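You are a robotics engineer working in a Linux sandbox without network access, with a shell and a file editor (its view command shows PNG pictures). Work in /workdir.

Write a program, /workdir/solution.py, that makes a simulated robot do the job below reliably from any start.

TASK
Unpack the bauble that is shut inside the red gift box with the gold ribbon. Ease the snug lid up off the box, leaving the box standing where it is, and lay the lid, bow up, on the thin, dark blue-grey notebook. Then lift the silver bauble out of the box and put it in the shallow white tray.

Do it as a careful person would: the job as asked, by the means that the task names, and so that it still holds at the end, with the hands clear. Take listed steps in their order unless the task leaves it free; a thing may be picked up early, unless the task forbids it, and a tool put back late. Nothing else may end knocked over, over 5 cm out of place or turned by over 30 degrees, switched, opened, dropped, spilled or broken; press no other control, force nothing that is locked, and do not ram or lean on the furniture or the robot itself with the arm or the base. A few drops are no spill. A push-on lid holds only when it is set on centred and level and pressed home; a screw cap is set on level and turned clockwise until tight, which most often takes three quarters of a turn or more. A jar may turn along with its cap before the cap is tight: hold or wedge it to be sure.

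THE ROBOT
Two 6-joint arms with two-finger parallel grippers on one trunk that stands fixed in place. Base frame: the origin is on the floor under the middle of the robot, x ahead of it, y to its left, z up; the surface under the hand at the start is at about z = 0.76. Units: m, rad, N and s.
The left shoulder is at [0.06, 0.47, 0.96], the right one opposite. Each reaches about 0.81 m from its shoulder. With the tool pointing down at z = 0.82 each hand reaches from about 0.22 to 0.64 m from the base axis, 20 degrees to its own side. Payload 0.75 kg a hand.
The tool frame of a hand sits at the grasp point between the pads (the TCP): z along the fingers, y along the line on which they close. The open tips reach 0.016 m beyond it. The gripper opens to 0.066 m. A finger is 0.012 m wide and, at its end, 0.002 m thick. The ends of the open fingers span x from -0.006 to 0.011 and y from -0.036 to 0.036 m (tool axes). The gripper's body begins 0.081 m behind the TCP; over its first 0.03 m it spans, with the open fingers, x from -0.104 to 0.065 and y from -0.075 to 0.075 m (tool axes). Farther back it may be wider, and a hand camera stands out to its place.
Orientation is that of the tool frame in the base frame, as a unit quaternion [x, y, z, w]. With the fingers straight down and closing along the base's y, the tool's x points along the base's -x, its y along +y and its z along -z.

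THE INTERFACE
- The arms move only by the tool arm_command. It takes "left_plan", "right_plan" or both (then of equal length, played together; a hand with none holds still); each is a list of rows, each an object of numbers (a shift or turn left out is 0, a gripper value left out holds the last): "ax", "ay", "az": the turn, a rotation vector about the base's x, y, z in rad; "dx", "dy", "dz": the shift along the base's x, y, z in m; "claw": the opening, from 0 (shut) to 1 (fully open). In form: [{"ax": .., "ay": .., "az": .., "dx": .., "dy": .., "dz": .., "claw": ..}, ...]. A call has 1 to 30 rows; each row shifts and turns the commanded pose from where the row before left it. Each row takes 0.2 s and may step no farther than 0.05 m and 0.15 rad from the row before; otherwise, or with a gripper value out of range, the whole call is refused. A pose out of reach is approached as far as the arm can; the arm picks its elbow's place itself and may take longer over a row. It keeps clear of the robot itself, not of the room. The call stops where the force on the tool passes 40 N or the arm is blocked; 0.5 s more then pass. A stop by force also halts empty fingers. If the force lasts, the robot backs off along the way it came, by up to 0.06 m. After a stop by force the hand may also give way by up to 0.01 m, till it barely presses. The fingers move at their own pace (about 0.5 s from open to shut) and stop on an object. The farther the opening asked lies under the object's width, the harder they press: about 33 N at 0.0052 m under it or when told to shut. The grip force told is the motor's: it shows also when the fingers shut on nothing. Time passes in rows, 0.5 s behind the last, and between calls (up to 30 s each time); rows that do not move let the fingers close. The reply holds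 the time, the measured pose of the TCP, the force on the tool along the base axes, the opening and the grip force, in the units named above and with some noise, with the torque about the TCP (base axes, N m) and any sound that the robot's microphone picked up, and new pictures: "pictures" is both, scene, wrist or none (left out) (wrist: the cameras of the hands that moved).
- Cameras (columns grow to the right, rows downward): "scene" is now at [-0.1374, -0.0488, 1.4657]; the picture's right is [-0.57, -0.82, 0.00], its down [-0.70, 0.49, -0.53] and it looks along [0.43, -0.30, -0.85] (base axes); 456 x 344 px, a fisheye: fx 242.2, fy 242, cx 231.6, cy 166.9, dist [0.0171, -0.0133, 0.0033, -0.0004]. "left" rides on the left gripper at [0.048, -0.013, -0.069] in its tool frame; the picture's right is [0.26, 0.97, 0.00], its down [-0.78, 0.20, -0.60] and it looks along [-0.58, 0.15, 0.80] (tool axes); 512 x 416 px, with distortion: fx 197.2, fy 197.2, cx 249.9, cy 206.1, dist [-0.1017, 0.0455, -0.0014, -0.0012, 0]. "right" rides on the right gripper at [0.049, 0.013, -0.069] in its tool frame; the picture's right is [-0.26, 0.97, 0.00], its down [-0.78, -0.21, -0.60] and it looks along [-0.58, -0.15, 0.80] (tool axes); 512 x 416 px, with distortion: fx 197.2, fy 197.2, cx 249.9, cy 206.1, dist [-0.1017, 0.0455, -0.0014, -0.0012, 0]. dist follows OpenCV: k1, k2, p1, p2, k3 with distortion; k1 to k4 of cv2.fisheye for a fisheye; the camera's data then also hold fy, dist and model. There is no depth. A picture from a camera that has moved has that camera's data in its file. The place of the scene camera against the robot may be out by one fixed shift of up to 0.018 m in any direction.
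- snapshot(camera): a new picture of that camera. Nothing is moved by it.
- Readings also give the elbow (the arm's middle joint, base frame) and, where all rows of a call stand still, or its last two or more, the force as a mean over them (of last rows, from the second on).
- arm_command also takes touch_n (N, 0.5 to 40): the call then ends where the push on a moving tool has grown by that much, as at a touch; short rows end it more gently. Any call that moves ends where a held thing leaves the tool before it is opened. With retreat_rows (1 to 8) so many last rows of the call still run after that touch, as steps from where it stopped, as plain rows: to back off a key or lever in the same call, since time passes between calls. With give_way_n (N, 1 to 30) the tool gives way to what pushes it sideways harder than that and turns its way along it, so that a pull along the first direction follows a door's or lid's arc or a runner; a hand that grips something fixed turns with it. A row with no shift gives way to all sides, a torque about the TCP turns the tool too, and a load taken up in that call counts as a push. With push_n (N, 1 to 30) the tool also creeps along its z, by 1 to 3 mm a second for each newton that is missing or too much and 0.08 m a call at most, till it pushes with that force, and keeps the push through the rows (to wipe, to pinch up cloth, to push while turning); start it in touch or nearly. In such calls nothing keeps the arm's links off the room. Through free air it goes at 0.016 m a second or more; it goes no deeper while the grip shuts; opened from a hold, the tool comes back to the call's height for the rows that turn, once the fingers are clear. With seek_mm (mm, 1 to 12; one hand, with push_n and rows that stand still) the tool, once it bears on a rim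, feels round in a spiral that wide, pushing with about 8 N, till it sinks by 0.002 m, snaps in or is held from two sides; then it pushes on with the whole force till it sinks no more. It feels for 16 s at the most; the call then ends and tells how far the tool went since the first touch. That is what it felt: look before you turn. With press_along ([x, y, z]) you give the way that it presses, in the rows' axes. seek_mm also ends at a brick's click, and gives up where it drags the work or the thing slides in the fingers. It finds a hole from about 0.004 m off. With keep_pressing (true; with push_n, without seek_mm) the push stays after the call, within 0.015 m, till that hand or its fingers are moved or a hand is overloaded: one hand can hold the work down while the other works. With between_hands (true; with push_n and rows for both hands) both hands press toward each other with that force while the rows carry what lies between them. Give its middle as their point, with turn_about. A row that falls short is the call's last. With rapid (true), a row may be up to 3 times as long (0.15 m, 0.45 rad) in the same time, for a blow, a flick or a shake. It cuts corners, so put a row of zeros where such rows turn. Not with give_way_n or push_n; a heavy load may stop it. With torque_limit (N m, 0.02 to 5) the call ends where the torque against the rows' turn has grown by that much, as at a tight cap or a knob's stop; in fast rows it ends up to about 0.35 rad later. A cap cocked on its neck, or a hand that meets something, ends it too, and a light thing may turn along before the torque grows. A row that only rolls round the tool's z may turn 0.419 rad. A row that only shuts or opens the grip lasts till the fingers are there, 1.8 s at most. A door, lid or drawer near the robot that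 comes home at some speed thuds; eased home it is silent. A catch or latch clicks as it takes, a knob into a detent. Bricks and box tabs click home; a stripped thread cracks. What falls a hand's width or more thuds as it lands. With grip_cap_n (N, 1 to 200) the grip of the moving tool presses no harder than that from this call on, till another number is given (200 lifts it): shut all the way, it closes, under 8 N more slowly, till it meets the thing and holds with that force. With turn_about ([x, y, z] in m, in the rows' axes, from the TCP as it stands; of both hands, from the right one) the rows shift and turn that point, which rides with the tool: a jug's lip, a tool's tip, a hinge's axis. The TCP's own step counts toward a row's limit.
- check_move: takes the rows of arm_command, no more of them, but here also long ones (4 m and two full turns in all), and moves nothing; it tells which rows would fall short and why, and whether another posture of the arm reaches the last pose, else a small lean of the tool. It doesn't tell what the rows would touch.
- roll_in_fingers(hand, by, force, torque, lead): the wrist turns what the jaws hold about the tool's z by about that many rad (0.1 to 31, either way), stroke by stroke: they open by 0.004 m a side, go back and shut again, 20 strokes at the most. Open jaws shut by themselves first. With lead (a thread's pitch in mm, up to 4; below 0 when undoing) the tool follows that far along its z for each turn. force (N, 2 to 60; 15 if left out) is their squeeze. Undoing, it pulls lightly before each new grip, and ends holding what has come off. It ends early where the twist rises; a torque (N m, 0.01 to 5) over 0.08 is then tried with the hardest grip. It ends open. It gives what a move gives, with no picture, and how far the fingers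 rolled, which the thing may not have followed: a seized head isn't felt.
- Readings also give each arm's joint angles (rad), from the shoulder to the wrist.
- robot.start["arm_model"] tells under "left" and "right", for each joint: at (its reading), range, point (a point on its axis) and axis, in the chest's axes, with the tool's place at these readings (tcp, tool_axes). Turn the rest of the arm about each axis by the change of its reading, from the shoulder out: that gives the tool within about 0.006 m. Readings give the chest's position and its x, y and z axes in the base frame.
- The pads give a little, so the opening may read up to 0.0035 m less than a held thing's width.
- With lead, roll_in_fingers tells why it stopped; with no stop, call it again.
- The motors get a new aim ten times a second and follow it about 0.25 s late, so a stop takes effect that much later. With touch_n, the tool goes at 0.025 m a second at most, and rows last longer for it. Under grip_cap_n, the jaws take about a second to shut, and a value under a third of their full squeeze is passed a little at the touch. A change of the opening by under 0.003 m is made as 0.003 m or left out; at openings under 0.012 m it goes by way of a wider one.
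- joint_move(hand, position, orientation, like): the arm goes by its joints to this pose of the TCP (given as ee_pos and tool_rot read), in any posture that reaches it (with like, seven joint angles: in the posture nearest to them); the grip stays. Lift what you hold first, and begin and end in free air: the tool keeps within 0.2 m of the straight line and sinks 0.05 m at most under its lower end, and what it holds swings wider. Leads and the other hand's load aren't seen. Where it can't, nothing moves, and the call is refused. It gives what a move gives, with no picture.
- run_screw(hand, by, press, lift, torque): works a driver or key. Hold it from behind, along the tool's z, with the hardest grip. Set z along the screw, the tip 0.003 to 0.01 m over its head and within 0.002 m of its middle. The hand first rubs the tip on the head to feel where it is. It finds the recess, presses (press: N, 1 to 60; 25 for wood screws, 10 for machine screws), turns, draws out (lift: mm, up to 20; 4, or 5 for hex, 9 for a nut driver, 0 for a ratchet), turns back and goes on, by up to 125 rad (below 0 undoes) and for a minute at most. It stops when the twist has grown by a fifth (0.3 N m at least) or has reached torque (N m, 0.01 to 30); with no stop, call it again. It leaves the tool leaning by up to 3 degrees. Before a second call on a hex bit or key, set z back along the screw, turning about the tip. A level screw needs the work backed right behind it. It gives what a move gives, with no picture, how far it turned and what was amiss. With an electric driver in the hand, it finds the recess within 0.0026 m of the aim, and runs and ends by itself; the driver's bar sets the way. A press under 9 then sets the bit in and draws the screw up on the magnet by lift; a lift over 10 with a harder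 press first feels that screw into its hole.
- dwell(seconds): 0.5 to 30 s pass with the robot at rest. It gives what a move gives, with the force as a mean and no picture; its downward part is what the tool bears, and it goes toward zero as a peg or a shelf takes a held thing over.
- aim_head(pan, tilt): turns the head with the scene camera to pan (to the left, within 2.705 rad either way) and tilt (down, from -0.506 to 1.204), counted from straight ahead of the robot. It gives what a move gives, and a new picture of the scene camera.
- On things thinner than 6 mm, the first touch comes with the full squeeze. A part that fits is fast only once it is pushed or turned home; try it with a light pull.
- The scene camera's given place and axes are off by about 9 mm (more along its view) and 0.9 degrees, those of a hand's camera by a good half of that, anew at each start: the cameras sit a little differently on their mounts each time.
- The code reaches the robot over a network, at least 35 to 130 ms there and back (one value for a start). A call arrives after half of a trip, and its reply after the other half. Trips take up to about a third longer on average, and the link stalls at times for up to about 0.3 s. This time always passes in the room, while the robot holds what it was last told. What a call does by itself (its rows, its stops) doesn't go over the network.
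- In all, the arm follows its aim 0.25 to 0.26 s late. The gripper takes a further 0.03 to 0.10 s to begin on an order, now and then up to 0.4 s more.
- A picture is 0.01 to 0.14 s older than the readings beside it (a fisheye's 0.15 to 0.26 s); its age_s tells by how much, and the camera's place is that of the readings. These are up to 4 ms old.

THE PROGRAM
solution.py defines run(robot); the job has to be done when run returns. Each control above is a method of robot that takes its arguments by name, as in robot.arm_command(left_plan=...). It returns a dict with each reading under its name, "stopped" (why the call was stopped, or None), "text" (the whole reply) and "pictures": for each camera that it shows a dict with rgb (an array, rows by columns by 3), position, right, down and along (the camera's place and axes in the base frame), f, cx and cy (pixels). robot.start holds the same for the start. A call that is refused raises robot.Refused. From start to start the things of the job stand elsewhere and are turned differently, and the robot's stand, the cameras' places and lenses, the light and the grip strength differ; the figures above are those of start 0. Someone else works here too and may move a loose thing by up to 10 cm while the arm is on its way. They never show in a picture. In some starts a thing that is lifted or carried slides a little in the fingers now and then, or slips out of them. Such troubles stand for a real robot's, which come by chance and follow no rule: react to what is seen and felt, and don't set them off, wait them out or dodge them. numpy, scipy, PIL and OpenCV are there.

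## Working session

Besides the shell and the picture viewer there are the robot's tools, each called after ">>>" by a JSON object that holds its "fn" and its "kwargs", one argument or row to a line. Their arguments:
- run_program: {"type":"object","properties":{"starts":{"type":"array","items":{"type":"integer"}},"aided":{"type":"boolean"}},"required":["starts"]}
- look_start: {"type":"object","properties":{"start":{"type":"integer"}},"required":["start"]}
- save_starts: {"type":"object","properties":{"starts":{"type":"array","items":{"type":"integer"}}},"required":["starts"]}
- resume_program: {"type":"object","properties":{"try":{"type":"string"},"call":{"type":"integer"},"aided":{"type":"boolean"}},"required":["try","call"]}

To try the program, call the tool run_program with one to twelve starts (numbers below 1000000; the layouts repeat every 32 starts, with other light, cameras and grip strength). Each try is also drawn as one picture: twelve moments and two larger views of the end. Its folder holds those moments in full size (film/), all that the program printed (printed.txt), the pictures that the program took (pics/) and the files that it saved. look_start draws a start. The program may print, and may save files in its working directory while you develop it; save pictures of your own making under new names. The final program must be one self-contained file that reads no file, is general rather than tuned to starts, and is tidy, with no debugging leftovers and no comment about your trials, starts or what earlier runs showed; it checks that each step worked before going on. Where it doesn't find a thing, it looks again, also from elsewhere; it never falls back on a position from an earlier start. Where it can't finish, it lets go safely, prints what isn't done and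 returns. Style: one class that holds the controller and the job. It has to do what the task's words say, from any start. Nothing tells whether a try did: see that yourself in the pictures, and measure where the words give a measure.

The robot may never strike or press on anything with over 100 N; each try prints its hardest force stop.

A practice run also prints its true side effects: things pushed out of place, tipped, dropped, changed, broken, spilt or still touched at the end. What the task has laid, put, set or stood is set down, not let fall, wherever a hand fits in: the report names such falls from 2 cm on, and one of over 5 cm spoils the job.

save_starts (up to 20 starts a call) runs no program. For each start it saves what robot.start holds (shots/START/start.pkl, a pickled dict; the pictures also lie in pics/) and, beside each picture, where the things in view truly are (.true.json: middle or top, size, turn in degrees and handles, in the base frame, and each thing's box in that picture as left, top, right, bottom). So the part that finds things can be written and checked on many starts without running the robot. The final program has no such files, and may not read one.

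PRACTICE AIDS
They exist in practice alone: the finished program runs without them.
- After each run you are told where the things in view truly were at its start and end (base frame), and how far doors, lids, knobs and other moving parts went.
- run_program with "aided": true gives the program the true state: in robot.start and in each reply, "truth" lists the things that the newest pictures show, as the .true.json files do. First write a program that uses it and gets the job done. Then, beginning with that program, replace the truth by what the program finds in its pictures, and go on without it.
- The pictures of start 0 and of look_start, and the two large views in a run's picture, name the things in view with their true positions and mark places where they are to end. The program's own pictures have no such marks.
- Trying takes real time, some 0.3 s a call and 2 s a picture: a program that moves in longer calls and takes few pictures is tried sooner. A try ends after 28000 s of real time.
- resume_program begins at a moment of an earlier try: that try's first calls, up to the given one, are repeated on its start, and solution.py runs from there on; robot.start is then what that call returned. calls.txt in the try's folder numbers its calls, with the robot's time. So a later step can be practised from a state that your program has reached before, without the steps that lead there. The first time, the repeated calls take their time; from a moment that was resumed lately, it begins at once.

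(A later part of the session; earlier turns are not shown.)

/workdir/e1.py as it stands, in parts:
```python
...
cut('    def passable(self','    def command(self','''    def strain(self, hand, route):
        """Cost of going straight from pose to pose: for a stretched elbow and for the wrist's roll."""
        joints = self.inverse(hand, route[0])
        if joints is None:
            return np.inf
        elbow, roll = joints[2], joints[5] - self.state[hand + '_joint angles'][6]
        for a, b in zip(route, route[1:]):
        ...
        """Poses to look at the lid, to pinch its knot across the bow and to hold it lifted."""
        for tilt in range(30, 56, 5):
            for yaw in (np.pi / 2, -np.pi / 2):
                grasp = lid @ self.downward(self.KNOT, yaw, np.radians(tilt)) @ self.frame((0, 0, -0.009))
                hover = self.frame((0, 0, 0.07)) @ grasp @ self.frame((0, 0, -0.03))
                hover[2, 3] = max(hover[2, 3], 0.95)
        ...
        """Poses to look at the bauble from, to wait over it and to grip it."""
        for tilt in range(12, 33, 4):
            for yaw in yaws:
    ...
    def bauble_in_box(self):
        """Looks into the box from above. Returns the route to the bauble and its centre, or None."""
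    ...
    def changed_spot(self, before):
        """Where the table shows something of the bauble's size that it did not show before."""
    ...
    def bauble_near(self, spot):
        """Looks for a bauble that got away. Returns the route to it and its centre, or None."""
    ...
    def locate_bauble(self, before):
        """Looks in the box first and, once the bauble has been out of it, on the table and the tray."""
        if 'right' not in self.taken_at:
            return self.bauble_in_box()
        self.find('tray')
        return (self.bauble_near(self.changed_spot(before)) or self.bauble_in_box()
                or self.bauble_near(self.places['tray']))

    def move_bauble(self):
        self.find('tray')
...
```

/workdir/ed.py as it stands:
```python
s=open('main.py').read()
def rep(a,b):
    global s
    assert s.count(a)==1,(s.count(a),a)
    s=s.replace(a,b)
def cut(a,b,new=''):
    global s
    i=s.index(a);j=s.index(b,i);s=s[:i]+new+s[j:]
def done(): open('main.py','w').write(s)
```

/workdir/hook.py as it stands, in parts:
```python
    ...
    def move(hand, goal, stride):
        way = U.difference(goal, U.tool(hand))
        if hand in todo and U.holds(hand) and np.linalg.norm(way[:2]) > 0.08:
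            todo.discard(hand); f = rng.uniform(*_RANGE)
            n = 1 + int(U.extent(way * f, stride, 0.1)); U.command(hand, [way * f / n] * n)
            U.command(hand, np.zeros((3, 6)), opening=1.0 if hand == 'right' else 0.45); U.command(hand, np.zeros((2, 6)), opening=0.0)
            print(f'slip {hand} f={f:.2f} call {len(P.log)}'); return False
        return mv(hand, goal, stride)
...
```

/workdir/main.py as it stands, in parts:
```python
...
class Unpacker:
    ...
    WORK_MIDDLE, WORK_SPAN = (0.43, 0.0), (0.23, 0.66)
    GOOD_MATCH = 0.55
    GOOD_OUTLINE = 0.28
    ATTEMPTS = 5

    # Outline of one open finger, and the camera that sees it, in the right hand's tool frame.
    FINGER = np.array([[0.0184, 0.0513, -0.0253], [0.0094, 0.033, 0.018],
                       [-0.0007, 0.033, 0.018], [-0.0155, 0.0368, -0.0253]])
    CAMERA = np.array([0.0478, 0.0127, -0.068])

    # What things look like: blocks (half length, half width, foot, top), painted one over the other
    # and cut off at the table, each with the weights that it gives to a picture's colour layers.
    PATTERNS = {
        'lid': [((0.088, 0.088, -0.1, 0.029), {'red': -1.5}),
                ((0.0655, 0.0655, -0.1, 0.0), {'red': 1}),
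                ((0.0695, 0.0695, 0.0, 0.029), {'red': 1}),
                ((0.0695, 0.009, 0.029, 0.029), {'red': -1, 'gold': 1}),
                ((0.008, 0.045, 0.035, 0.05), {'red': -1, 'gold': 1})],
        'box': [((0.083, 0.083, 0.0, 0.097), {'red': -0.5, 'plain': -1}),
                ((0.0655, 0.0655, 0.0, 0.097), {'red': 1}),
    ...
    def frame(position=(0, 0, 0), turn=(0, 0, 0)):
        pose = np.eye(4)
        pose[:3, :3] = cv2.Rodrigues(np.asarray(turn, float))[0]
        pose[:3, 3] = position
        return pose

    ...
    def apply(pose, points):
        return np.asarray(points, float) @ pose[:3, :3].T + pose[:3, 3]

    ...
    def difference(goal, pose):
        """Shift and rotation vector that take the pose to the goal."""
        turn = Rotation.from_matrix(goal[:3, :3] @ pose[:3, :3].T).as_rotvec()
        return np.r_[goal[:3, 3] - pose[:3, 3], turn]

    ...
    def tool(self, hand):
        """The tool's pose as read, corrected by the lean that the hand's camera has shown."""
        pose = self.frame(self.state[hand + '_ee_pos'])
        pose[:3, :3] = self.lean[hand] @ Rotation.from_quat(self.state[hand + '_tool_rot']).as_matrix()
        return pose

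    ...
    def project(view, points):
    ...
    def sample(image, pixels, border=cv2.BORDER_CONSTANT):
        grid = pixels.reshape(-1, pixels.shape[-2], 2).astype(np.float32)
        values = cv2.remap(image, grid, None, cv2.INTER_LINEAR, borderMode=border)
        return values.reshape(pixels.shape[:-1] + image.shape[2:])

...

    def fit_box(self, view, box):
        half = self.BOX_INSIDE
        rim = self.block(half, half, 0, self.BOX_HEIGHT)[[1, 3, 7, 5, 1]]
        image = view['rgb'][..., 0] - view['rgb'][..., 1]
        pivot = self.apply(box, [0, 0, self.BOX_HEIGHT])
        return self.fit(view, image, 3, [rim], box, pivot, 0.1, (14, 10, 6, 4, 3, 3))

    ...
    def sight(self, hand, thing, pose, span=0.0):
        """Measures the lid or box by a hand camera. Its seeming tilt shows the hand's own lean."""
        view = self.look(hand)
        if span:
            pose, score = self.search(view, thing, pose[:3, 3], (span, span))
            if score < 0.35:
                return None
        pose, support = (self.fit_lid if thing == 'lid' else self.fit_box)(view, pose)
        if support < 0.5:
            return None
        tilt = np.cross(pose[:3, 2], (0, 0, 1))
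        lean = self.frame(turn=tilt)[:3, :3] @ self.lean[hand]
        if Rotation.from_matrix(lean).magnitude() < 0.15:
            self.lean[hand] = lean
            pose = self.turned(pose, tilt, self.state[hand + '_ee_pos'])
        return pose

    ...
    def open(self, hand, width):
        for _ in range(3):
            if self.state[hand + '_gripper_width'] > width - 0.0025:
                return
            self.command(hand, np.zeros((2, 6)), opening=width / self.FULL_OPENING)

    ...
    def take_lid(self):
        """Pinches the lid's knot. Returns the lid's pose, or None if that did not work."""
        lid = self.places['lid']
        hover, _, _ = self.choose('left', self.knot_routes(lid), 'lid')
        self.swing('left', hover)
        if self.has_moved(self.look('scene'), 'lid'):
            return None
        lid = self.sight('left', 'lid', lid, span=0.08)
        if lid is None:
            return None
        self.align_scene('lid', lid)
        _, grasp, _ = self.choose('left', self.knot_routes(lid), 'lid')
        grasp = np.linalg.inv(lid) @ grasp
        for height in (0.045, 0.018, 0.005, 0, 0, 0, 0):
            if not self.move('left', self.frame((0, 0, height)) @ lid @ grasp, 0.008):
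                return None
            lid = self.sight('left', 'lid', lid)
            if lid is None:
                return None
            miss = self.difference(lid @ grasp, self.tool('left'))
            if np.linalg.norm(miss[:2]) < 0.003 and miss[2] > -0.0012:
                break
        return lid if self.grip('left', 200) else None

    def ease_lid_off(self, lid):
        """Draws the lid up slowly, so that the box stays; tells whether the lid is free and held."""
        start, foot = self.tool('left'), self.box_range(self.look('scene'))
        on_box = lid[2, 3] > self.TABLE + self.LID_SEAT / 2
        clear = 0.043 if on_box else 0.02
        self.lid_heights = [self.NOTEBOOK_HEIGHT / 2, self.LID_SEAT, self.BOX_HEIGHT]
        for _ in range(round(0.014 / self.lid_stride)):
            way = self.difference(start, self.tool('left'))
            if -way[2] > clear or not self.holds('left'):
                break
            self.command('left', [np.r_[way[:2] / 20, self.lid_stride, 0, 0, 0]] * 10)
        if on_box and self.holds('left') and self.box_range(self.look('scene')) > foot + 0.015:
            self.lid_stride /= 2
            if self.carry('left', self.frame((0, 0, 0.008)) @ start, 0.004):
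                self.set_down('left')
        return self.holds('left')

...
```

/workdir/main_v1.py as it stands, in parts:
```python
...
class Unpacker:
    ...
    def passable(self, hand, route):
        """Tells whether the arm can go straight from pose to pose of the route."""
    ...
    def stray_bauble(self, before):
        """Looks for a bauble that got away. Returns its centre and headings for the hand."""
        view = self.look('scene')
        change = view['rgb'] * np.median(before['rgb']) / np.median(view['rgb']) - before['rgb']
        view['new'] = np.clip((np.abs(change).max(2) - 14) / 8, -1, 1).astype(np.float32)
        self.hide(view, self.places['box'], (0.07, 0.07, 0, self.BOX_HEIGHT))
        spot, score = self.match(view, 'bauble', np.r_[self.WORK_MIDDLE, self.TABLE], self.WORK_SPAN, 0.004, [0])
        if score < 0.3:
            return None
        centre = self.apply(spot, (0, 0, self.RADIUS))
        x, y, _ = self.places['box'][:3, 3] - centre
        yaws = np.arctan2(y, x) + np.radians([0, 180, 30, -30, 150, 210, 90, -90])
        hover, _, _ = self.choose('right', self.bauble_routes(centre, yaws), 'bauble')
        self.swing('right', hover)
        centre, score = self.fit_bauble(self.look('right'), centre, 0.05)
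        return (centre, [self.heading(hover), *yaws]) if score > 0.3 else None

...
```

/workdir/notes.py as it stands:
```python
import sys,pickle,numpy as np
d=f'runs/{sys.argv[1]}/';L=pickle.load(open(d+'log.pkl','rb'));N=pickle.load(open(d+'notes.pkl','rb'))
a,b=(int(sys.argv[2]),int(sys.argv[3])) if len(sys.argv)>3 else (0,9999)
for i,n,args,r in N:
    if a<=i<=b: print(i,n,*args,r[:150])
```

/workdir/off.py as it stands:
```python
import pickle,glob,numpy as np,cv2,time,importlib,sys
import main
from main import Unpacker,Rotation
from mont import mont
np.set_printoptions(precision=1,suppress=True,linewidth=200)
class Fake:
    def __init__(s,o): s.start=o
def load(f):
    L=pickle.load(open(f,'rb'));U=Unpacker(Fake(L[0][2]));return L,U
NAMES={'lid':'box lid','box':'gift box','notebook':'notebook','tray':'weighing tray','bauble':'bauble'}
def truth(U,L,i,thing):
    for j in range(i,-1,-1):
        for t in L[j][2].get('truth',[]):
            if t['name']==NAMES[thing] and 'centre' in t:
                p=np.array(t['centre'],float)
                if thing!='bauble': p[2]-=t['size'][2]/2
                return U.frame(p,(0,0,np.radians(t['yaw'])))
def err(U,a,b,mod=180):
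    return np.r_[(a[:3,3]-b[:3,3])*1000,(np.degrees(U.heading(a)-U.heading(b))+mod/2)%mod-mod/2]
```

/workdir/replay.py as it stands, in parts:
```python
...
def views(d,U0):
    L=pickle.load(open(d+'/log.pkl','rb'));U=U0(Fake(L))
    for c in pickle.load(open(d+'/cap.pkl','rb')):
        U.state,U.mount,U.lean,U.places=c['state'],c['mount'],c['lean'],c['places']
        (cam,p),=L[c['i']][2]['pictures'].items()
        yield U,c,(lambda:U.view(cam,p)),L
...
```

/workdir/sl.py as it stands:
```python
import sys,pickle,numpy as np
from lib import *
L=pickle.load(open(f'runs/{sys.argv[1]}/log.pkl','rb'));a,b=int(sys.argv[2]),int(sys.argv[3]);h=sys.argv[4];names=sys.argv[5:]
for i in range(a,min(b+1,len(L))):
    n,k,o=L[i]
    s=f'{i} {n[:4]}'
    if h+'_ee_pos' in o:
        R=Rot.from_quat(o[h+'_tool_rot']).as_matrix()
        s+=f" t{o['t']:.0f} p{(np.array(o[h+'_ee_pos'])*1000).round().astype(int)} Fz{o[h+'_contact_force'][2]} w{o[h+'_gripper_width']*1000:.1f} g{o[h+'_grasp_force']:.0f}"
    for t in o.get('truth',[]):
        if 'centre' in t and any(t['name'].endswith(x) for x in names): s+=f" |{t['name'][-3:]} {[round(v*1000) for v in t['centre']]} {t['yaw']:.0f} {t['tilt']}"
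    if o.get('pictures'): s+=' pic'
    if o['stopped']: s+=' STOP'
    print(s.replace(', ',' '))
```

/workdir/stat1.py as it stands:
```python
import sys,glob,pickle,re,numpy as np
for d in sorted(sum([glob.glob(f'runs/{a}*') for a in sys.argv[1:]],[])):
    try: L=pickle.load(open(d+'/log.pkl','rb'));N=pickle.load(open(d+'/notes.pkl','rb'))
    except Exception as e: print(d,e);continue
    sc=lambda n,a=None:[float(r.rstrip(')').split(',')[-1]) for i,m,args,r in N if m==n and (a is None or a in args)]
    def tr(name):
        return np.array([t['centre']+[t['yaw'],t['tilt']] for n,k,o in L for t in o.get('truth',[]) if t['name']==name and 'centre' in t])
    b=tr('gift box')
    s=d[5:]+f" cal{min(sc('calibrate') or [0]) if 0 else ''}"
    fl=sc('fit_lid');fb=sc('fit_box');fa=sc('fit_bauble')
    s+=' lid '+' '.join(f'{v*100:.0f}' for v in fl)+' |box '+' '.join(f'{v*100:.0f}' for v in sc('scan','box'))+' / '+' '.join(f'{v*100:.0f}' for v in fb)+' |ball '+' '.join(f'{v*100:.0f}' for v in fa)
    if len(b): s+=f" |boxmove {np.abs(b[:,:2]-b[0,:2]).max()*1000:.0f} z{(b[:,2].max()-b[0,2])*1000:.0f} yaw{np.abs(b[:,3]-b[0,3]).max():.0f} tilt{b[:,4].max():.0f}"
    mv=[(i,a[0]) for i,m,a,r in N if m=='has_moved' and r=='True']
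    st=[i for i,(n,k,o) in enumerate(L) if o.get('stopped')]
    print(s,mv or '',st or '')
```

>>> {"fn": "run_program", "kwargs": {
  "starts": [64,65,66,67,72,84],
  "aided": true
}}

```text
start 64: the program ran to its end; ended at 195 s after 137 calls; force stops 4, the hardest at 40 N; side effects: gift box lid was dropped, not set down; box lid was let fall 7 cm into its place; picture: runs/016_start64/film.png
truly, at the start (base frame, m): box lid middle [0.335, -0.17, 0.857], turned -90.0 degrees; notebook middle [0.326, 0.091, 0.766], turned 173.0 degrees; weighing tray top [0.334, -0.524, 0.764], turned 62.0 degrees; gift box middle [0.335, -0.17, 0.808], turned -90.0 degrees; weighing tray middle [0.334, -0.524, 0.77], turned 62.0 degrees; wooden oval middle [0.475, -0.41, 0.761], turned -80.0 degrees; wooden oval middle [0.53, -0.405, 0.761], turned -40.0 degrees
truly, at the end (base frame, m): box lid middle [0.321, -0.057, 0.83], turned -84.0 degrees; notebook middle [0.346, 0.069, 0.766], turned 172.0 degrees; bauble middle [0.331, -0.169, 0.794], turned -92.0 degrees; weighing tray top [0.334, -0.524, 0.764], turned 62.0 degrees; weighing tray middle [0.334, -0.524, 0.77], turned 62.0 degrees; wooden oval middle [0.475, -0.41, 0.761], turned -80.0 degrees; wooden umbrella middle [0.516, -0.541, 0.761], turned -82.0 degrees; wooden oval middle [0.53, -0.405, 0.761], turned -40.0 degrees; gift box middle [0.332, -0.169, 0.808], turned -94.0 degrees; wooden raindrop middle [0.635, -0.45, 0.761], turned -50.0 degrees; wooden raindrop middle [0.645, -0.52, 0.761], turned -15.0 degrees; art brush middle [0.61, 0.545, 0.765], turned 2.0 degrees
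slip left f=0.22 call 33
Not done, as the lid could not be moved: the lid is not on the notebook and the bauble is not in the tray.

start 65: the program ran to its end; ended at 170 s after 138 calls; force stops 0; side effects: gift box lid was dropped, not set down; box lid was let fall 10 cm into its place; picture: runs/016_start65/film.png
truly, at the start (base frame, m): box lid middle [0.38, -0.028, 0.857], turned -90.0 degrees; notebook middle [0.352, 0.243, 0.766], turned -47.0 degrees; weighing tray top [0.349, -0.375, 0.764], turned -159.0 degrees; gift box middle [0.38, -0.028, 0.808], turned -90.0 degrees; wooden oval middle [0.52, -0.268, 0.761], turned -80.0 degrees; weighing tray middle [0.349, -0.375, 0.77], turned -159.0 degrees; wooden oval middle [0.575, -0.263, 0.761], turned -40.0 degrees; wooden umbrella middle [0.561, -0.399, 0.761], turned -82.0 degrees; wooden raindrop middle [0.68, -0.308, 0.761], turned -50.0 degrees; wooden raindrop middle [0.69, -0.378, 0.761], turned -15.0 degrees
truly, at the end (base frame, m): box lid middle [0.345, 0.237, 0.798], turned -141.0 degrees; notebook middle [0.352, 0.243, 0.766], turned -47.0 degrees; bauble middle [0.342, -0.387, 0.794], turned -90.0 degrees; weighing tray top [0.346, -0.375, 0.764], turned -159.0 degrees; weighing tray middle [0.346, -0.375, 0.77], turned -159.0 degrees; wooden umbrella middle [0.561, -0.399, 0.761], turned -82.0 degrees; wooden oval middle [0.52, -0.268, 0.761], turned -80.0 degrees; sanding block middle [0.55, -0.638, 0.775], turned -20.0 degrees; wooden oval middle [0.575, -0.263, 0.761], turned -40.0 degrees
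slip left f=0.97 call 34
slip right f=0.87 call 99
Done: the lid lies on the notebook and the bauble in the tray.

start 66: the program ran to its end; ended at 301 s after 207 calls; force stops 0; side effects: gift box lid was dropped, not set down; box lid was let fall 7 cm into its place; picture: runs/016_start66/film.png
truly, at the start (base frame, m): box lid middle [0.41, -0.07, 0.857], turned -90.0 degrees; notebook middle [0.321, 0.17, 0.766], turned 118.0 degrees; weighing tray top [0.345, -0.394, 0.764], turned 180.0 degrees; gift box middle [0.41, -0.07, 0.808], turned -90.0 degrees; weighing tray middle [0.345, -0.394, 0.77], turned 180.0 degrees; wooden oval middle [0.55, -0.31, 0.761], turned -80.0 degrees
truly, at the end (base frame, m): box lid middle [0.332, 0.013, 0.834], turned -143.0 degrees; notebook middle [0.321, 0.171, 0.766], turned 118.0 degrees; bauble middle [0.411, -0.068, 0.794], turned -92.0 degrees; weighing tray top [0.345, -0.394, 0.764], turned 180.0 degrees; weighing tray middle [0.345, -0.394, 0.77], turned 180.0 degrees; wooden umbrella middle [0.591, -0.441, 0.761], turned -82.0 degrees; wooden oval middle [0.55, -0.31, 0.761], turned -80.0 degrees; wooden oval middle [0.605, -0.305, 0.761], turned -40.0 degrees
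slip left f=0.45 call 35
Not done, as the lid could not be moved: the lid is not on the notebook and the bauble is not in the tray.

start 67: the program ran to its end; ended at 194 s after 151 calls; force stops 0; side effects: gift box lid was dropped, not set down; box lid was let fall 11 cm into its place; picture: runs/016_start67/film.png
truly, at the start (base frame, m): box lid middle [0.38, -0.03, 0.857], turned -90.0 degrees; notebook middle [0.33, 0.217, 0.766], turned 52.0 degrees; weighing tray top [0.328, -0.348, 0.764], turned -111.0 degrees; gift box middle [0.38, -0.03, 0.808], turned -90.0 degrees; weighing tray middle [0.328, -0.348, 0.77], turned -111.0 degrees; wooden oval middle [0.52, -0.27, 0.761], turned -80.0 degrees; wooden oval middle [0.575, -0.265, 0.761], turned -40.0 degrees; wooden umbrella middle [0.561, -0.401, 0.761], turned -82.0 degrees
truly, at the end (base frame, m): box lid middle [0.323, 0.211, 0.798], turned 139.0 degrees; notebook middle [0.33, 0.217, 0.766], turned 52.0 degrees; bauble middle [0.329, -0.353, 0.794], turned 82.0 degrees; weighing tray top [0.328, -0.348, 0.764], turned -111.0 degrees; weighing tray middle [0.328, -0.348, 0.77], turned -111.0 degrees; wooden umbrella middle [0.561, -0.401, 0.761], turned -82.0 degrees; wooden oval middle [0.52, -0.27, 0.761], turned -80.0 degrees; sanding block middle [0.55, -0.64, 0.775], turned -20.0 degrees; wooden oval middle [0.575, -0.265, 0.761], turned -40.0 degrees
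slip left f=0.96 call 35
slip right f=0.12 call 104
Done: the lid lies on the notebook and the bauble in the tray.

start 72: the program ran to its end; ended at 74 s after 55 calls; force stops 0; side effects: gift box lid was dropped, not set down; picture: runs/016_start72/film.png
truly, at the start (base frame, m): box lid middle [0.48, -0.025, 0.857], turned -90.0 degrees; notebook middle [0.397, 0.181, 0.766], turned -176.0 degrees; weighing tray top [0.44, -0.246, 0.764], turned -119.0 degrees; gift box middle [0.48, -0.025, 0.808], turned -90.0 degrees; weighing tray middle [0.44, -0.246, 0.77], turned -119.0 degrees
truly, at the end (base frame, m): box lid middle [0.453, 0.186, 0.798], turned 98.0 degrees; notebook middle [0.397, 0.181, 0.766], turned -176.0 degrees; bauble middle [0.479, -0.024, 0.794], turned -92.0 degrees; weighing tray top [0.44, -0.246, 0.764], turned -119.0 degrees; weighing tray middle [0.44, -0.246, 0.77], turned -119.0 degrees; wooden umbrella middle [0.661, -0.397, 0.761], turned -82.0 degrees; wooden oval middle [0.62, -0.265, 0.761], turned -80.0 degrees
slip left f=0.34 call 36
Not done, as the lid was not found: the lid is not on the notebook and the bauble is not in the tray.

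start 84: the program ran to its end; ended at 142 s after 112 calls; force stops 0; side effects: bauble was dropped, not set down; gift box lid was dropped, not set down; box lid was let fall 13 cm into its place; bauble was let fall 12 cm into its place; picture: runs/016_start84/film.png
truly, at the start (base frame, m): box lid middle [0.53, -0.024, 0.857], turned -90.0 degrees; notebook middle [0.419, 0.173, 0.766], turned -85.0 degrees; weighing tray top [0.454, -0.264, 0.764], turned -109.0 degrees; weighing tray middle [0.454, -0.264, 0.77], turned -109.0 degrees; gift box middle [0.53, -0.024, 0.808], turned -90.0 degrees
truly, at the end (base frame, m): box lid middle [0.425, 0.162, 0.798], turned -81.0 degrees; notebook middle [0.419, 0.173, 0.766], turned -85.0 degrees; bauble middle [0.523, 0.011, 0.794], turned 84.0 degrees; weighing tray top [0.454, -0.264, 0.764], turned -109.0 degrees; weighing tray middle [0.454, -0.264, 0.77], turned -109.0 degrees
slip left f=0.82 call 34
slip right f=0.09 call 102
Not done, as the right hand cannot reach the bauble: the bauble is not in the tray.
```

```bash
cd /workdir && cat > o8.py <<'EOF'
import sys,pickle,cv2,numpy as np
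ims=[]
for a in sys.argv[1:]:
    d,i=a.split(':');L=pickle.load(open(f'runs/{d}/log.pkl','rb'));i=int(i)
    while not L[i][2].get('pictures') or L[i][0]!='snapshot': i+=1
    (c,p),=L[i][2]['pictures'].items();im=np.ascontiguousarray(p['rgb']).astype(np.uint8)
    if c=='scene': im=im[130:300,120:350]
    im=cv2.resize(im,(420,320),interpolation=cv2.INTER_CUBIC);cv2.putText(im,f'{d[-2:]}:{i}',(5,20),0,.6,(255,255,0),1);ims.append(im)
    print(a,i,[(t['name'],np.round(t['centre'],3).tolist(),t['yaw'],t['tilt']) for t in L[i][2].get('truth',[]) if 'centre' in t and t['name'] in('box lid','bauble')])
while len(ims)%3: ims.append(ims[0]*0)
cv2.imwrite('v/m.png',np.vstack([np.hstack(ims[i:i+3]) for i in range(0,len(ims),3)])[...,::-1])
EOF
python o8.py 016_start64:35 016_start66:37 016_start72:38 016_start64:39 016_start66:41 016_start84:106; python notes.py 016_start64 33 70 | cut -c1-110; python notes.py 016_start72 36 70; python notes.py 016_start84 100 120
```

```text
016_start64:35 38 [('box lid', [0.319, -0.052, 0.828], -79.0, 45), ('bauble', [0.331, -0.169, 0.794], -92.0, 4)]
016_start66:37 39 [('box lid', [0.331, 0.03, 0.836], -133.0, 39), ('bauble', [0.41, -0.068, 0.794], -91.0, 1)]
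016_start72:38 40 [('box lid', [0.453, 0.186, 0.798], 98.0, 180), ('bauble', [0.479, -0.024, 0.794], -92.0, 1)]
016_start64:39 40 [('box lid', [0.319, -0.052, 0.828], -79.0, 45), ('bauble', [0.331, -0.169, 0.794], -92.0, 4)]
016_start66:41 41 [('box lid', [0.331, 0.03, 0.836], -133.0, 39), ('bauble', [0.41, -0.068, 0.794], -91.0, 1)]
016_start84:106 106 [('box lid', [0.425, 0.162, 0.798], -81.0, 0), ('bauble', [0.523, 0.011, 0.794], 84.0, 154)]
33 carry left False
33 lay_lid False
38 scan lid (<332 -73 766 h103 t0.0>,0.449)
38 scan lid (<302 -55 831 h17 t0.0>,0.330)
38 scan lid (<175 -685 857 h-8 t0.0>,0.000)
41 scan lid (<327 -68 766 h7 t0.0>,0.426)
41 scan lid (<312 -65 831 h116 t0.0>,0.346)
41 scan lid (<175 -685 857 h-8 t0.0>,0.000)
44 scan lid (<330 -70 766 h11 t0.0>,0.457)
44 scan lid (<298 -60 831 h15 t0.0>,0.337)
44 scan lid (<175 -685 857 h-8 t0.0>,0.000)
47 scan lid (<325 -68 766 h7 t0.0>,0.440)
47 scan lid (<308 -68 831 h122 t0.0>,0.343)
47 scan lid (<175 -685 857 h-8 t0.0>,0.000)
50 scan lid (<328 -60 766 h15 t0.0>,0.750)
50 scan lid (<340 -90 831 h97 t0.0>,0.415)
50 scan lid (<348 -80 857 h103 t0.0>,0.442)
50 find lid <328 -60 766 h15 t0.0>
50 choose left lid (<322 -41 950 h105 t30.0>,<326 -56 816 h105 t30.0>,<326 -56 866 h105 t30.0>)
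52 scan lid (<330 -70 766 h12 t0.0>,0.447)
52 has_moved lid False
53 scan lid (<330 -65 766 h118 t0.0>,0.332)
53 scan lid (<320 -50 831 h13 t0.0>,0.399)
53 scan lid (<222 -165 857 h-8 t0.0>,0.000)
53 fit_lid (<323 -74 813 h15 t40.0>,0.798)
53 sight left lid <323 -74 813 h15 t40.0>
53 choose left lid (<308 -12 950 h105 t70.0>,<315 -39 849 h105 t70.0>,<315 -39 899 h105 t70.0>)
55 fit_lid (<312 -80 811 h16 t46.1>,0.702)
55 sight left lid <312 -80 811 h16 t46.1>
57 fit_lid (<312 -78 810 h16 t45.9>,0.690)
57 sight left lid <312 -78 810 h16 t45.9>
59 fit_lid (<313 -78 810 h16 t46.0>,0.679)
59 sight left lid <313 -78 810 h16 t46.0>
60 take_lid None
63 scan lid (<330 -68 766 h12 t0.0>,0.454)
63 scan lid (<310 -68 831 h120 t0.0>,0.338)
63 scan lid (<175 -685 857 h-8 t0.0>,0.000)
66 scan lid (<330 -68 766 h11 t0.0>,0.428)
66 scan lid (<310 -65 831 h116 t0.0>,0.361)
66 scan lid (<175 -685 857 h-8 t0.0>,0.000)
69 scan lid (<330 -70 766 h11 t0.0>,0.465)
69 scan lid (<305 -58 831 h15 t0.0>,0.342)
69 scan lid (<175 -685 857 h-8 t0.0>,0.000)
36 carry left False
36 lay_lid False
40 scan lid (<478 192 766 h100 t0.0>,0.477)
40 scan lid (<460 188 831 h106 t0.0>,0.297)
40 scan lid (<470 185 857 h102 t0.0>,0.297)
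43 scan lid (<475 192 766 h99 t0.0>,0.460)
43 scan lid (<460 185 831 h100 t0.0>,0.334)
43 scan lid (<472 180 857 h90 t0.0>,0.241)
46 scan lid (<475 188 766 h100 t0.0>,0.464)
46 scan lid (<455 178 831 h106 t0.0>,0.316)
46 scan lid (<470 178 857 h98 t0.0>,0.285)
49 scan lid (<480 195 766 h100 t0.0>,0.474)
49 scan lid (<475 188 831 h9 t0.0>,0.324)
49 scan lid (<470 185 857 h100 t0.0>,0.284)
52 scan lid (<440 188 766 h9 t0.0>,0.474)
52 scan lid (<442 182 831 h98 t0.0>,0.443)
52 scan lid (<457 195 857 h131 t0.0>,0.446)
55 scan lid (<438 175 766 h114 t0.0>,0.160)
55 scan lid (<435 160 831 h114 t0.0>,0.107)
55 scan lid (<445 145 857 h17 t0.0>,0.045)
102 carry right False
102 put_bauble False
106 scan tray (<450 -258 760 h72 t0.0>,0.904)
106 find tray <450 -258 760 h72 t0.0>
107 changed_spot None
107 bauble_near None
107 choose right bauble (<520 -47 964 h-94 t32.0>,<521 -41 910 h-94 t24.0>,<522 -18 800 h-94 t24.0>)
109 scan box (<520 -16 760 h-4 t0.0>,0.689)
109 has_moved box False
110 scan box (<533 -16 760 h-2 t0.0>,0.815)
110 fit_box (<539 -16 754 h-3 t4.5>,0.863)
110 sight right box <522 -14 753 h-3 t0.0>
111 fit_bauble ([0.517, 0.021, 0.779],0.651)
```

View /workdir/v/m.png

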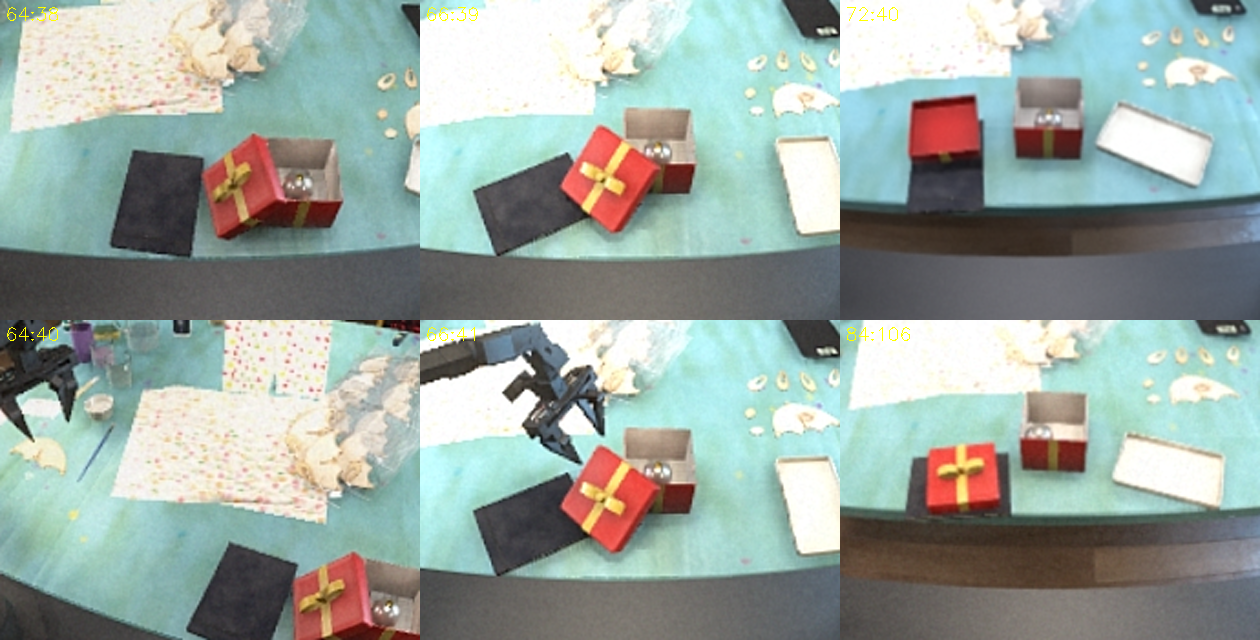

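```bash
cd /workdir && python notes.py 016_start66 36 75 | grep -v '0.000)' | cut -c1-120; python notes.py 016_start67 104 125 | cut -c1-120;  python sl.py 016_start65 97 104 right uble | cut -c1-120
```

```text
39 scan lid (<358 32 766 h152 t0.0>,0.635)
39 scan lid (<325 25 831 h152 t0.0>,0.469)
39 find lid <358 32 766 h152 t0.0>
39 choose left lid (<367 50 950 h62 t30.0>,<360 36 816 h62 t30.0>,<360 36 866 h62 t30.0>)
41 scan lid (<358 32 766 h152 t0.0>,0.643)
41 has_moved lid False
42 scan lid (<312 25 766 h132 t0.0>,0.285)
42 scan lid (<330 22 831 h139 t0.0>,0.484)
42 scan lid (<330 28 857 h140 t0.0>,0.242)
42 fit_lid (<344 10 827 h139 t33.8>,0.762)
42 sight left lid <344 10 827 h139 t33.8>
42 choose left lid (<326 54 959 h51 t45.4>,<327 33 868 h51 t45.4>,<327 33 918 h51 t45.4>)
44 fit_lid (<345 17 818 h140 t37.8>,0.750)
44 sight left lid <345 17 818 h140 t37.8>
46 fit_lid (<349 19 818 h140 t37.9>,0.679)
46 sight left lid <349 19 818 h140 t37.9>
48 fit_lid (<349 19 818 h140 t37.7>,0.702)
48 sight left lid <349 19 818 h140 t37.7>
50 fit_lid (<351 20 818 h140 t37.7>,0.690)
50 sight left lid <351 20 818 h140 t37.7>
52 fit_lid (<350 20 818 h140 t37.8>,0.690)
52 sight left lid <350 20 818 h140 t37.8>
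53 take_lid <350 20 818 h140 t37.8>
54 box_range 0.380
60 box_range 0.409
61 carry left True
104 carry right False
104 put_bauble False
107 scan tray (<335 -355 760 h70 t0.0>,0.918)
107 find tray <335 -355 760 h70 t0.0>
108 changed_spot None
108 bauble_near None
108 choose right bauble (<382 -53 970 h-94 t20.0>,<383 -46 914 h-94 t12.0>,<384 -34 800 h-94 t12.0>)
110 scan box (<381 -33 760 h-6 t0.0>,0.731)
110 has_moved box False
111 scan box (<379 -43 760 h-6 t0.0>,0.831)
111 fit_box (<375 -46 748 h-5 t3.8>,0.900)
111 sight right box <382 -34 749 h-5 t0.0>
112 fit_bauble ([0.38, 0.0, 0.778],0.588)
112 choose right bauble (<378 -20 955 h-95 t20.0>,<379 -13 899 h-95 t12.0>,<380 -1 785 h-95 t12.0>)
112 bauble_in_box ((<378 -20 955 h-95 t20.0>,<379 -13 899 h-95 t12.0>,<380 -1 785 h-95 t12.0>),[0.38, 0.0, 0.778])
114 fit_bauble ([0.382, -0.008, 0.77],0.443)
116 fit_bauble ([0.375, -0.005, 0.772],0.415)
118 fit_bauble ([0.374, -0.006, 0.778],0.417)
120 fit_bauble ([0.371, -0.001, 0.783],0.357)
123 carry right True
123 take_bauble True
123 choose right tray (<367 -14 913 h-95 t10.2>,<334 -356 913 h-95 t8.6>,<334 -356 840 h-95 t8.6>,<334 -356 811 h-95 t8.
124 carry right True
125 scan tray (<334 -353 760 h70 t0.0>,0.896)
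125 has_moved tray False
97 arm_ t119 p[ 355 -334  934] Fz1.6 w65.9 g0 |ble [355 -333 794] -92 3
98 arm_ t123 p[ 354 -334  933] Fz1.2 w0.0 g8 |ble [355 -333 794] -92 3
99 arm_ t124 p[ 354 -334  933] Fz1.6 w0.0 g8 |ble [355 -333 794] -92 3
100 arm_ t126 p[ 354 -334  933] Fz1.6 w65.9 g0 |ble [355 -333 794] -92 3
101 arm_ t128 p[ 331 -438 1059] Fz-7.1 w65.9 g0 |ble [355 -333 794] -92 3
102 snap |ble [355 -333 794] -92 3 pic
103 snap |ble [355 -333 794] -92 3 pic
104 arm_ t130 p[ 369 -350  978] Fz4.9 w65.9 g0 |ble [355 -333 794] -92 3
```

```bash
cd /workdir && cat > e2.py <<'EOF'
from ed import *
rep('''    CAMERA = np.array([0.0478, 0.0127, -0.068])
''','''    CAMERA = np.array([0.0478, 0.0127, -0.068])
    # The gripper body's corners on the side that comes down when the hand tilts.
    BODY = np.array([[-0.104, -0.075, -0.081], [-0.104, 0.075, -0.081]])
''')
rep('''        if joints is None:
            return np.inf
        elbow, roll''','''        if joints is None or min(self.apply(pose, self.BODY)[:, 2].min() for pose in route) < self.TABLE + 0.025:
            return np.inf
        elbow, roll''')
rep('''        if joints is None or min(self.apply(pose, self.BODY)[:, 2].min() for pose in route) < self.TABLE + 0.025:
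''','''        lowest = min(self.apply(pose, self.BODY)[:, 2].min() for pose in route)
        if joints is None or lowest < self.TABLE + 0.025:
''')
rep('''        """Cost of going straight from pose to pose: for a stretched elbow and for the wrist's roll."""
''','''        """Cost of a route for a stretched elbow and the wrist's roll; infinite if it is not passable."""
''')
rep("            if score < 0.35:\n                return None\n        pose, support","            if score < 0.3:\n                return None\n        pose, support")
rep('''        if support < 0.5:
            return None
        tilt''','''        if span and thing == 'lid':
            pose, ribbon = self.fit_ribbon(view, pose)
            support = min(support, ribbon)
        if support < 0.5:
            return None
        tilt''')
rep('''    def fit_box(self''','''    def fit_ribbon(self, view, lid):
        """The lid, turned so that its ribbon runs along x, and the share of the ribbon that shows gold."""
        ribbon = [(side * x, 0, self.LID_HEIGHT) for side in (-1, 1) for x in np.linspace(0.03, 0.062, 9)]
        poses = [lid @ self.frame(turn=(0, 0, turn)) for turn in (0, np.pi / 2)]
        pixels = self.project(view, [self.apply(pose, ribbon) for pose in poses])
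        shares = (self.sample(view['gold'] - view['red'], pixels) > 0).mean(1)
        return poses[shares.argmax()], shares.max()

    def fit_box(self''')
rep("for tilt in range(30, 56, 5):","for tilt in range(-10, 56, 5):")
rep("hover = self.frame((0, 0, 0.07)) @ grasp @ self.frame((0, 0, -0.03))","hover = self.frame(0.07 * lid[:3, 2]) @ grasp @ self.frame((0, 0, -0.03))")
rep("self.move('left', self.frame((0, 0, height)) @ lid @ grasp, 0.008)","self.move('left', lid @ self.frame((0, 0, height)) @ grasp, 0.008)")
rep("miss = self.difference(lid @ grasp, self.tool('left'))\n","miss = self.difference(grasp, np.linalg.inv(lid) @ self.tool('left'))\n")
rep("on_box = lid[2, 3] > self.TABLE + self.LID_SEAT / 2\n","on_box = lid[2, 3] > self.TABLE + self.LID_SEAT / 2 and lid[2, 2] > 0.9\n")
rep("for tilt in range(12, 33, 4):","for tilt in range(12, 41, 4):")
rep('''        return (self.bauble_near(self.changed_spot(before)) or self.bauble_in_box()
                or self.bauble_near(self.places['tray']))
''','''        return (self.bauble_near(self.changed_spot(before)) or self.bauble_in_box()
                or self.bauble_near(self.places['tray'])
                or self.bauble_near(self.frame((0.11, 0, 0)) @ self.places['box']))
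''')
rep("on the table and the tray.","also on the table and the tray.")
rep('"""Looks in the box first and, once the bauble has been out of it, also on the table and the tray."""','"""Looks in the box and, once the bauble has been gripped, also wherever it may have rolled."""')
done()
EOF
python e2.py; python replay.py 016 >/dev/null 2>&1; ls runs/016*/cap.pkl; cat > o9.py <<'EOF'
from off import *
from replay import views
out=[]
for d in sorted(glob.glob('runs/01[345]*')):
    for U,c,v,L in views(d,Unpacker):
        if c['n']=='fit_lid':
            view=v();lid=c['r'][0]
            ribbon = [(side * x, 0, U.LID_HEIGHT) for side in (-1, 1) for x in np.linspace(0.03, 0.062, 9)]
            px=U.project(view,[U.apply(lid@U.frame(turn=(0,0,t)),ribbon) for t in (0,np.pi/2)])
            out.append('%s %.2f/%.2f'%(d[-3:],*(U.sample(view['gold']-view['red'],px)>0).mean(1)));break
print(' '.join(out))
for d in sorted(glob.glob('runs/01[3456]*')):
    L=pickle.load(open(d+'/log.pkl','rb'))
    print(d[-3:],[round(o['right_gripper_width']*1000,1) for n,k,o in L if n=='arm_command' and k.get('grip_cap_n')==14],end=' ')
EOF
python o9.py; python stat1.py 016 | sed 's/lid.*|ball/ball/'
```

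```text
t42 1.00/0.61 t47 1.00/0.67 t52 0.83/0.50 t50 1.00/0.61 t51 1.00/0.67 t53 1.00/0.61 t54 1.00/0.61 t55 1.00/0.61 t56 0.94/0.61 t57 0.89/0.61 t58 1.00/0.61 t59 1.00/0.61 t60 1.00/0.56 t61 1.00/0.61 t62 1.00/0.61 100 1.00/0.61 101 1.00/0.61 102 1.00/0.61 103 1.00/0.56 104 1.00/0.61 105 1.00/0.61 106 1.00/0.61 107 1.00/0.61 t96 1.00/0.67 t97 1.00/0.56 t98 1.00/0.61 t99 1.00/0.61
t42 [58.6] t47 [58.5] t52 [58.6] t50 [58.1] t51 [58.4] t53 [57.6] t54 [58.6] t55 [58.3] t56 [58.7] t57 [58.7] t58 [58.4] t59 [58.7] t60 [58.4] t61 [58.5] t62 [58.1] 100 [58.5] 101 [58.1] 102 [58.6] 103 [58.5] 104 [55.2] 105 [58.6] 106 [57.9] 107 [58.5] t96 [58.5] t97 [58.6] t98 [58.4] t99 [58.6] t64 [] t65 [58.6, 58.6] t66 [] t67 [58.6, 56.2] t72 [] t84 [58.5] 016_start64 cal ball  |boxmove 3 z0 yaw5 tilt0  [60, 85, 110, 135]
016_start65 cal ball 57 54 56 62 56 20 12 16 19 58 23 13 18 19 54 52 55 54 24 15 13 26 59 14 24 14 20 |boxmove 2 z0 yaw2 tilt0  
016_start66 cal ball  |boxmove 3 z0 yaw2 tilt0  
016_start67 cal ball 61 55 61 66 61 59 44 42 42 36 20 20 15 22 65 15 17 18 22 |boxmove 17 z1 yaw5 tilt0  
016_start72 cal ball  |boxmove 2 z0 yaw2 tilt0  
016_start84 cal ball 74 75 71 55 58 65 |boxmove 3 z0 yaw4 tilt0  ls: cannot access 'runs/016*/cap.pkl': No such file or directory
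```

```bash
cd /workdir && cat > e3.py <<'EOF'
from ed import *
rep('''        if span and thing == 'lid':
            pose, ribbon = self.fit_ribbon(view, pose)
            support = min(support, ribbon)
        if support < 0.5:
            return None
''','''        if span and thing == 'lid':
            pose = self.fit_ribbon(view, pose)
        if pose is None or support < 0.5:
            return None
''')
rep('''"""The lid, turned so that its ribbon runs along x, and the share of the ribbon that shows gold."""''','''"""The lid's pose, turned so that its ribbon runs along x; None if no ribbon shows."""''')
rep("return poses[shares.argmax()], shares.max()","return poses[shares.argmax()] if shares.max() > 0.3 else None")
done()
EOF
python e3.py; (cat main.py dev.py hook.py; echo "_FAULTS=['left','right'];_RANGE=(0.05,0.7)") > solution.py && python -c "import solution"
```

```text
(no output)
```

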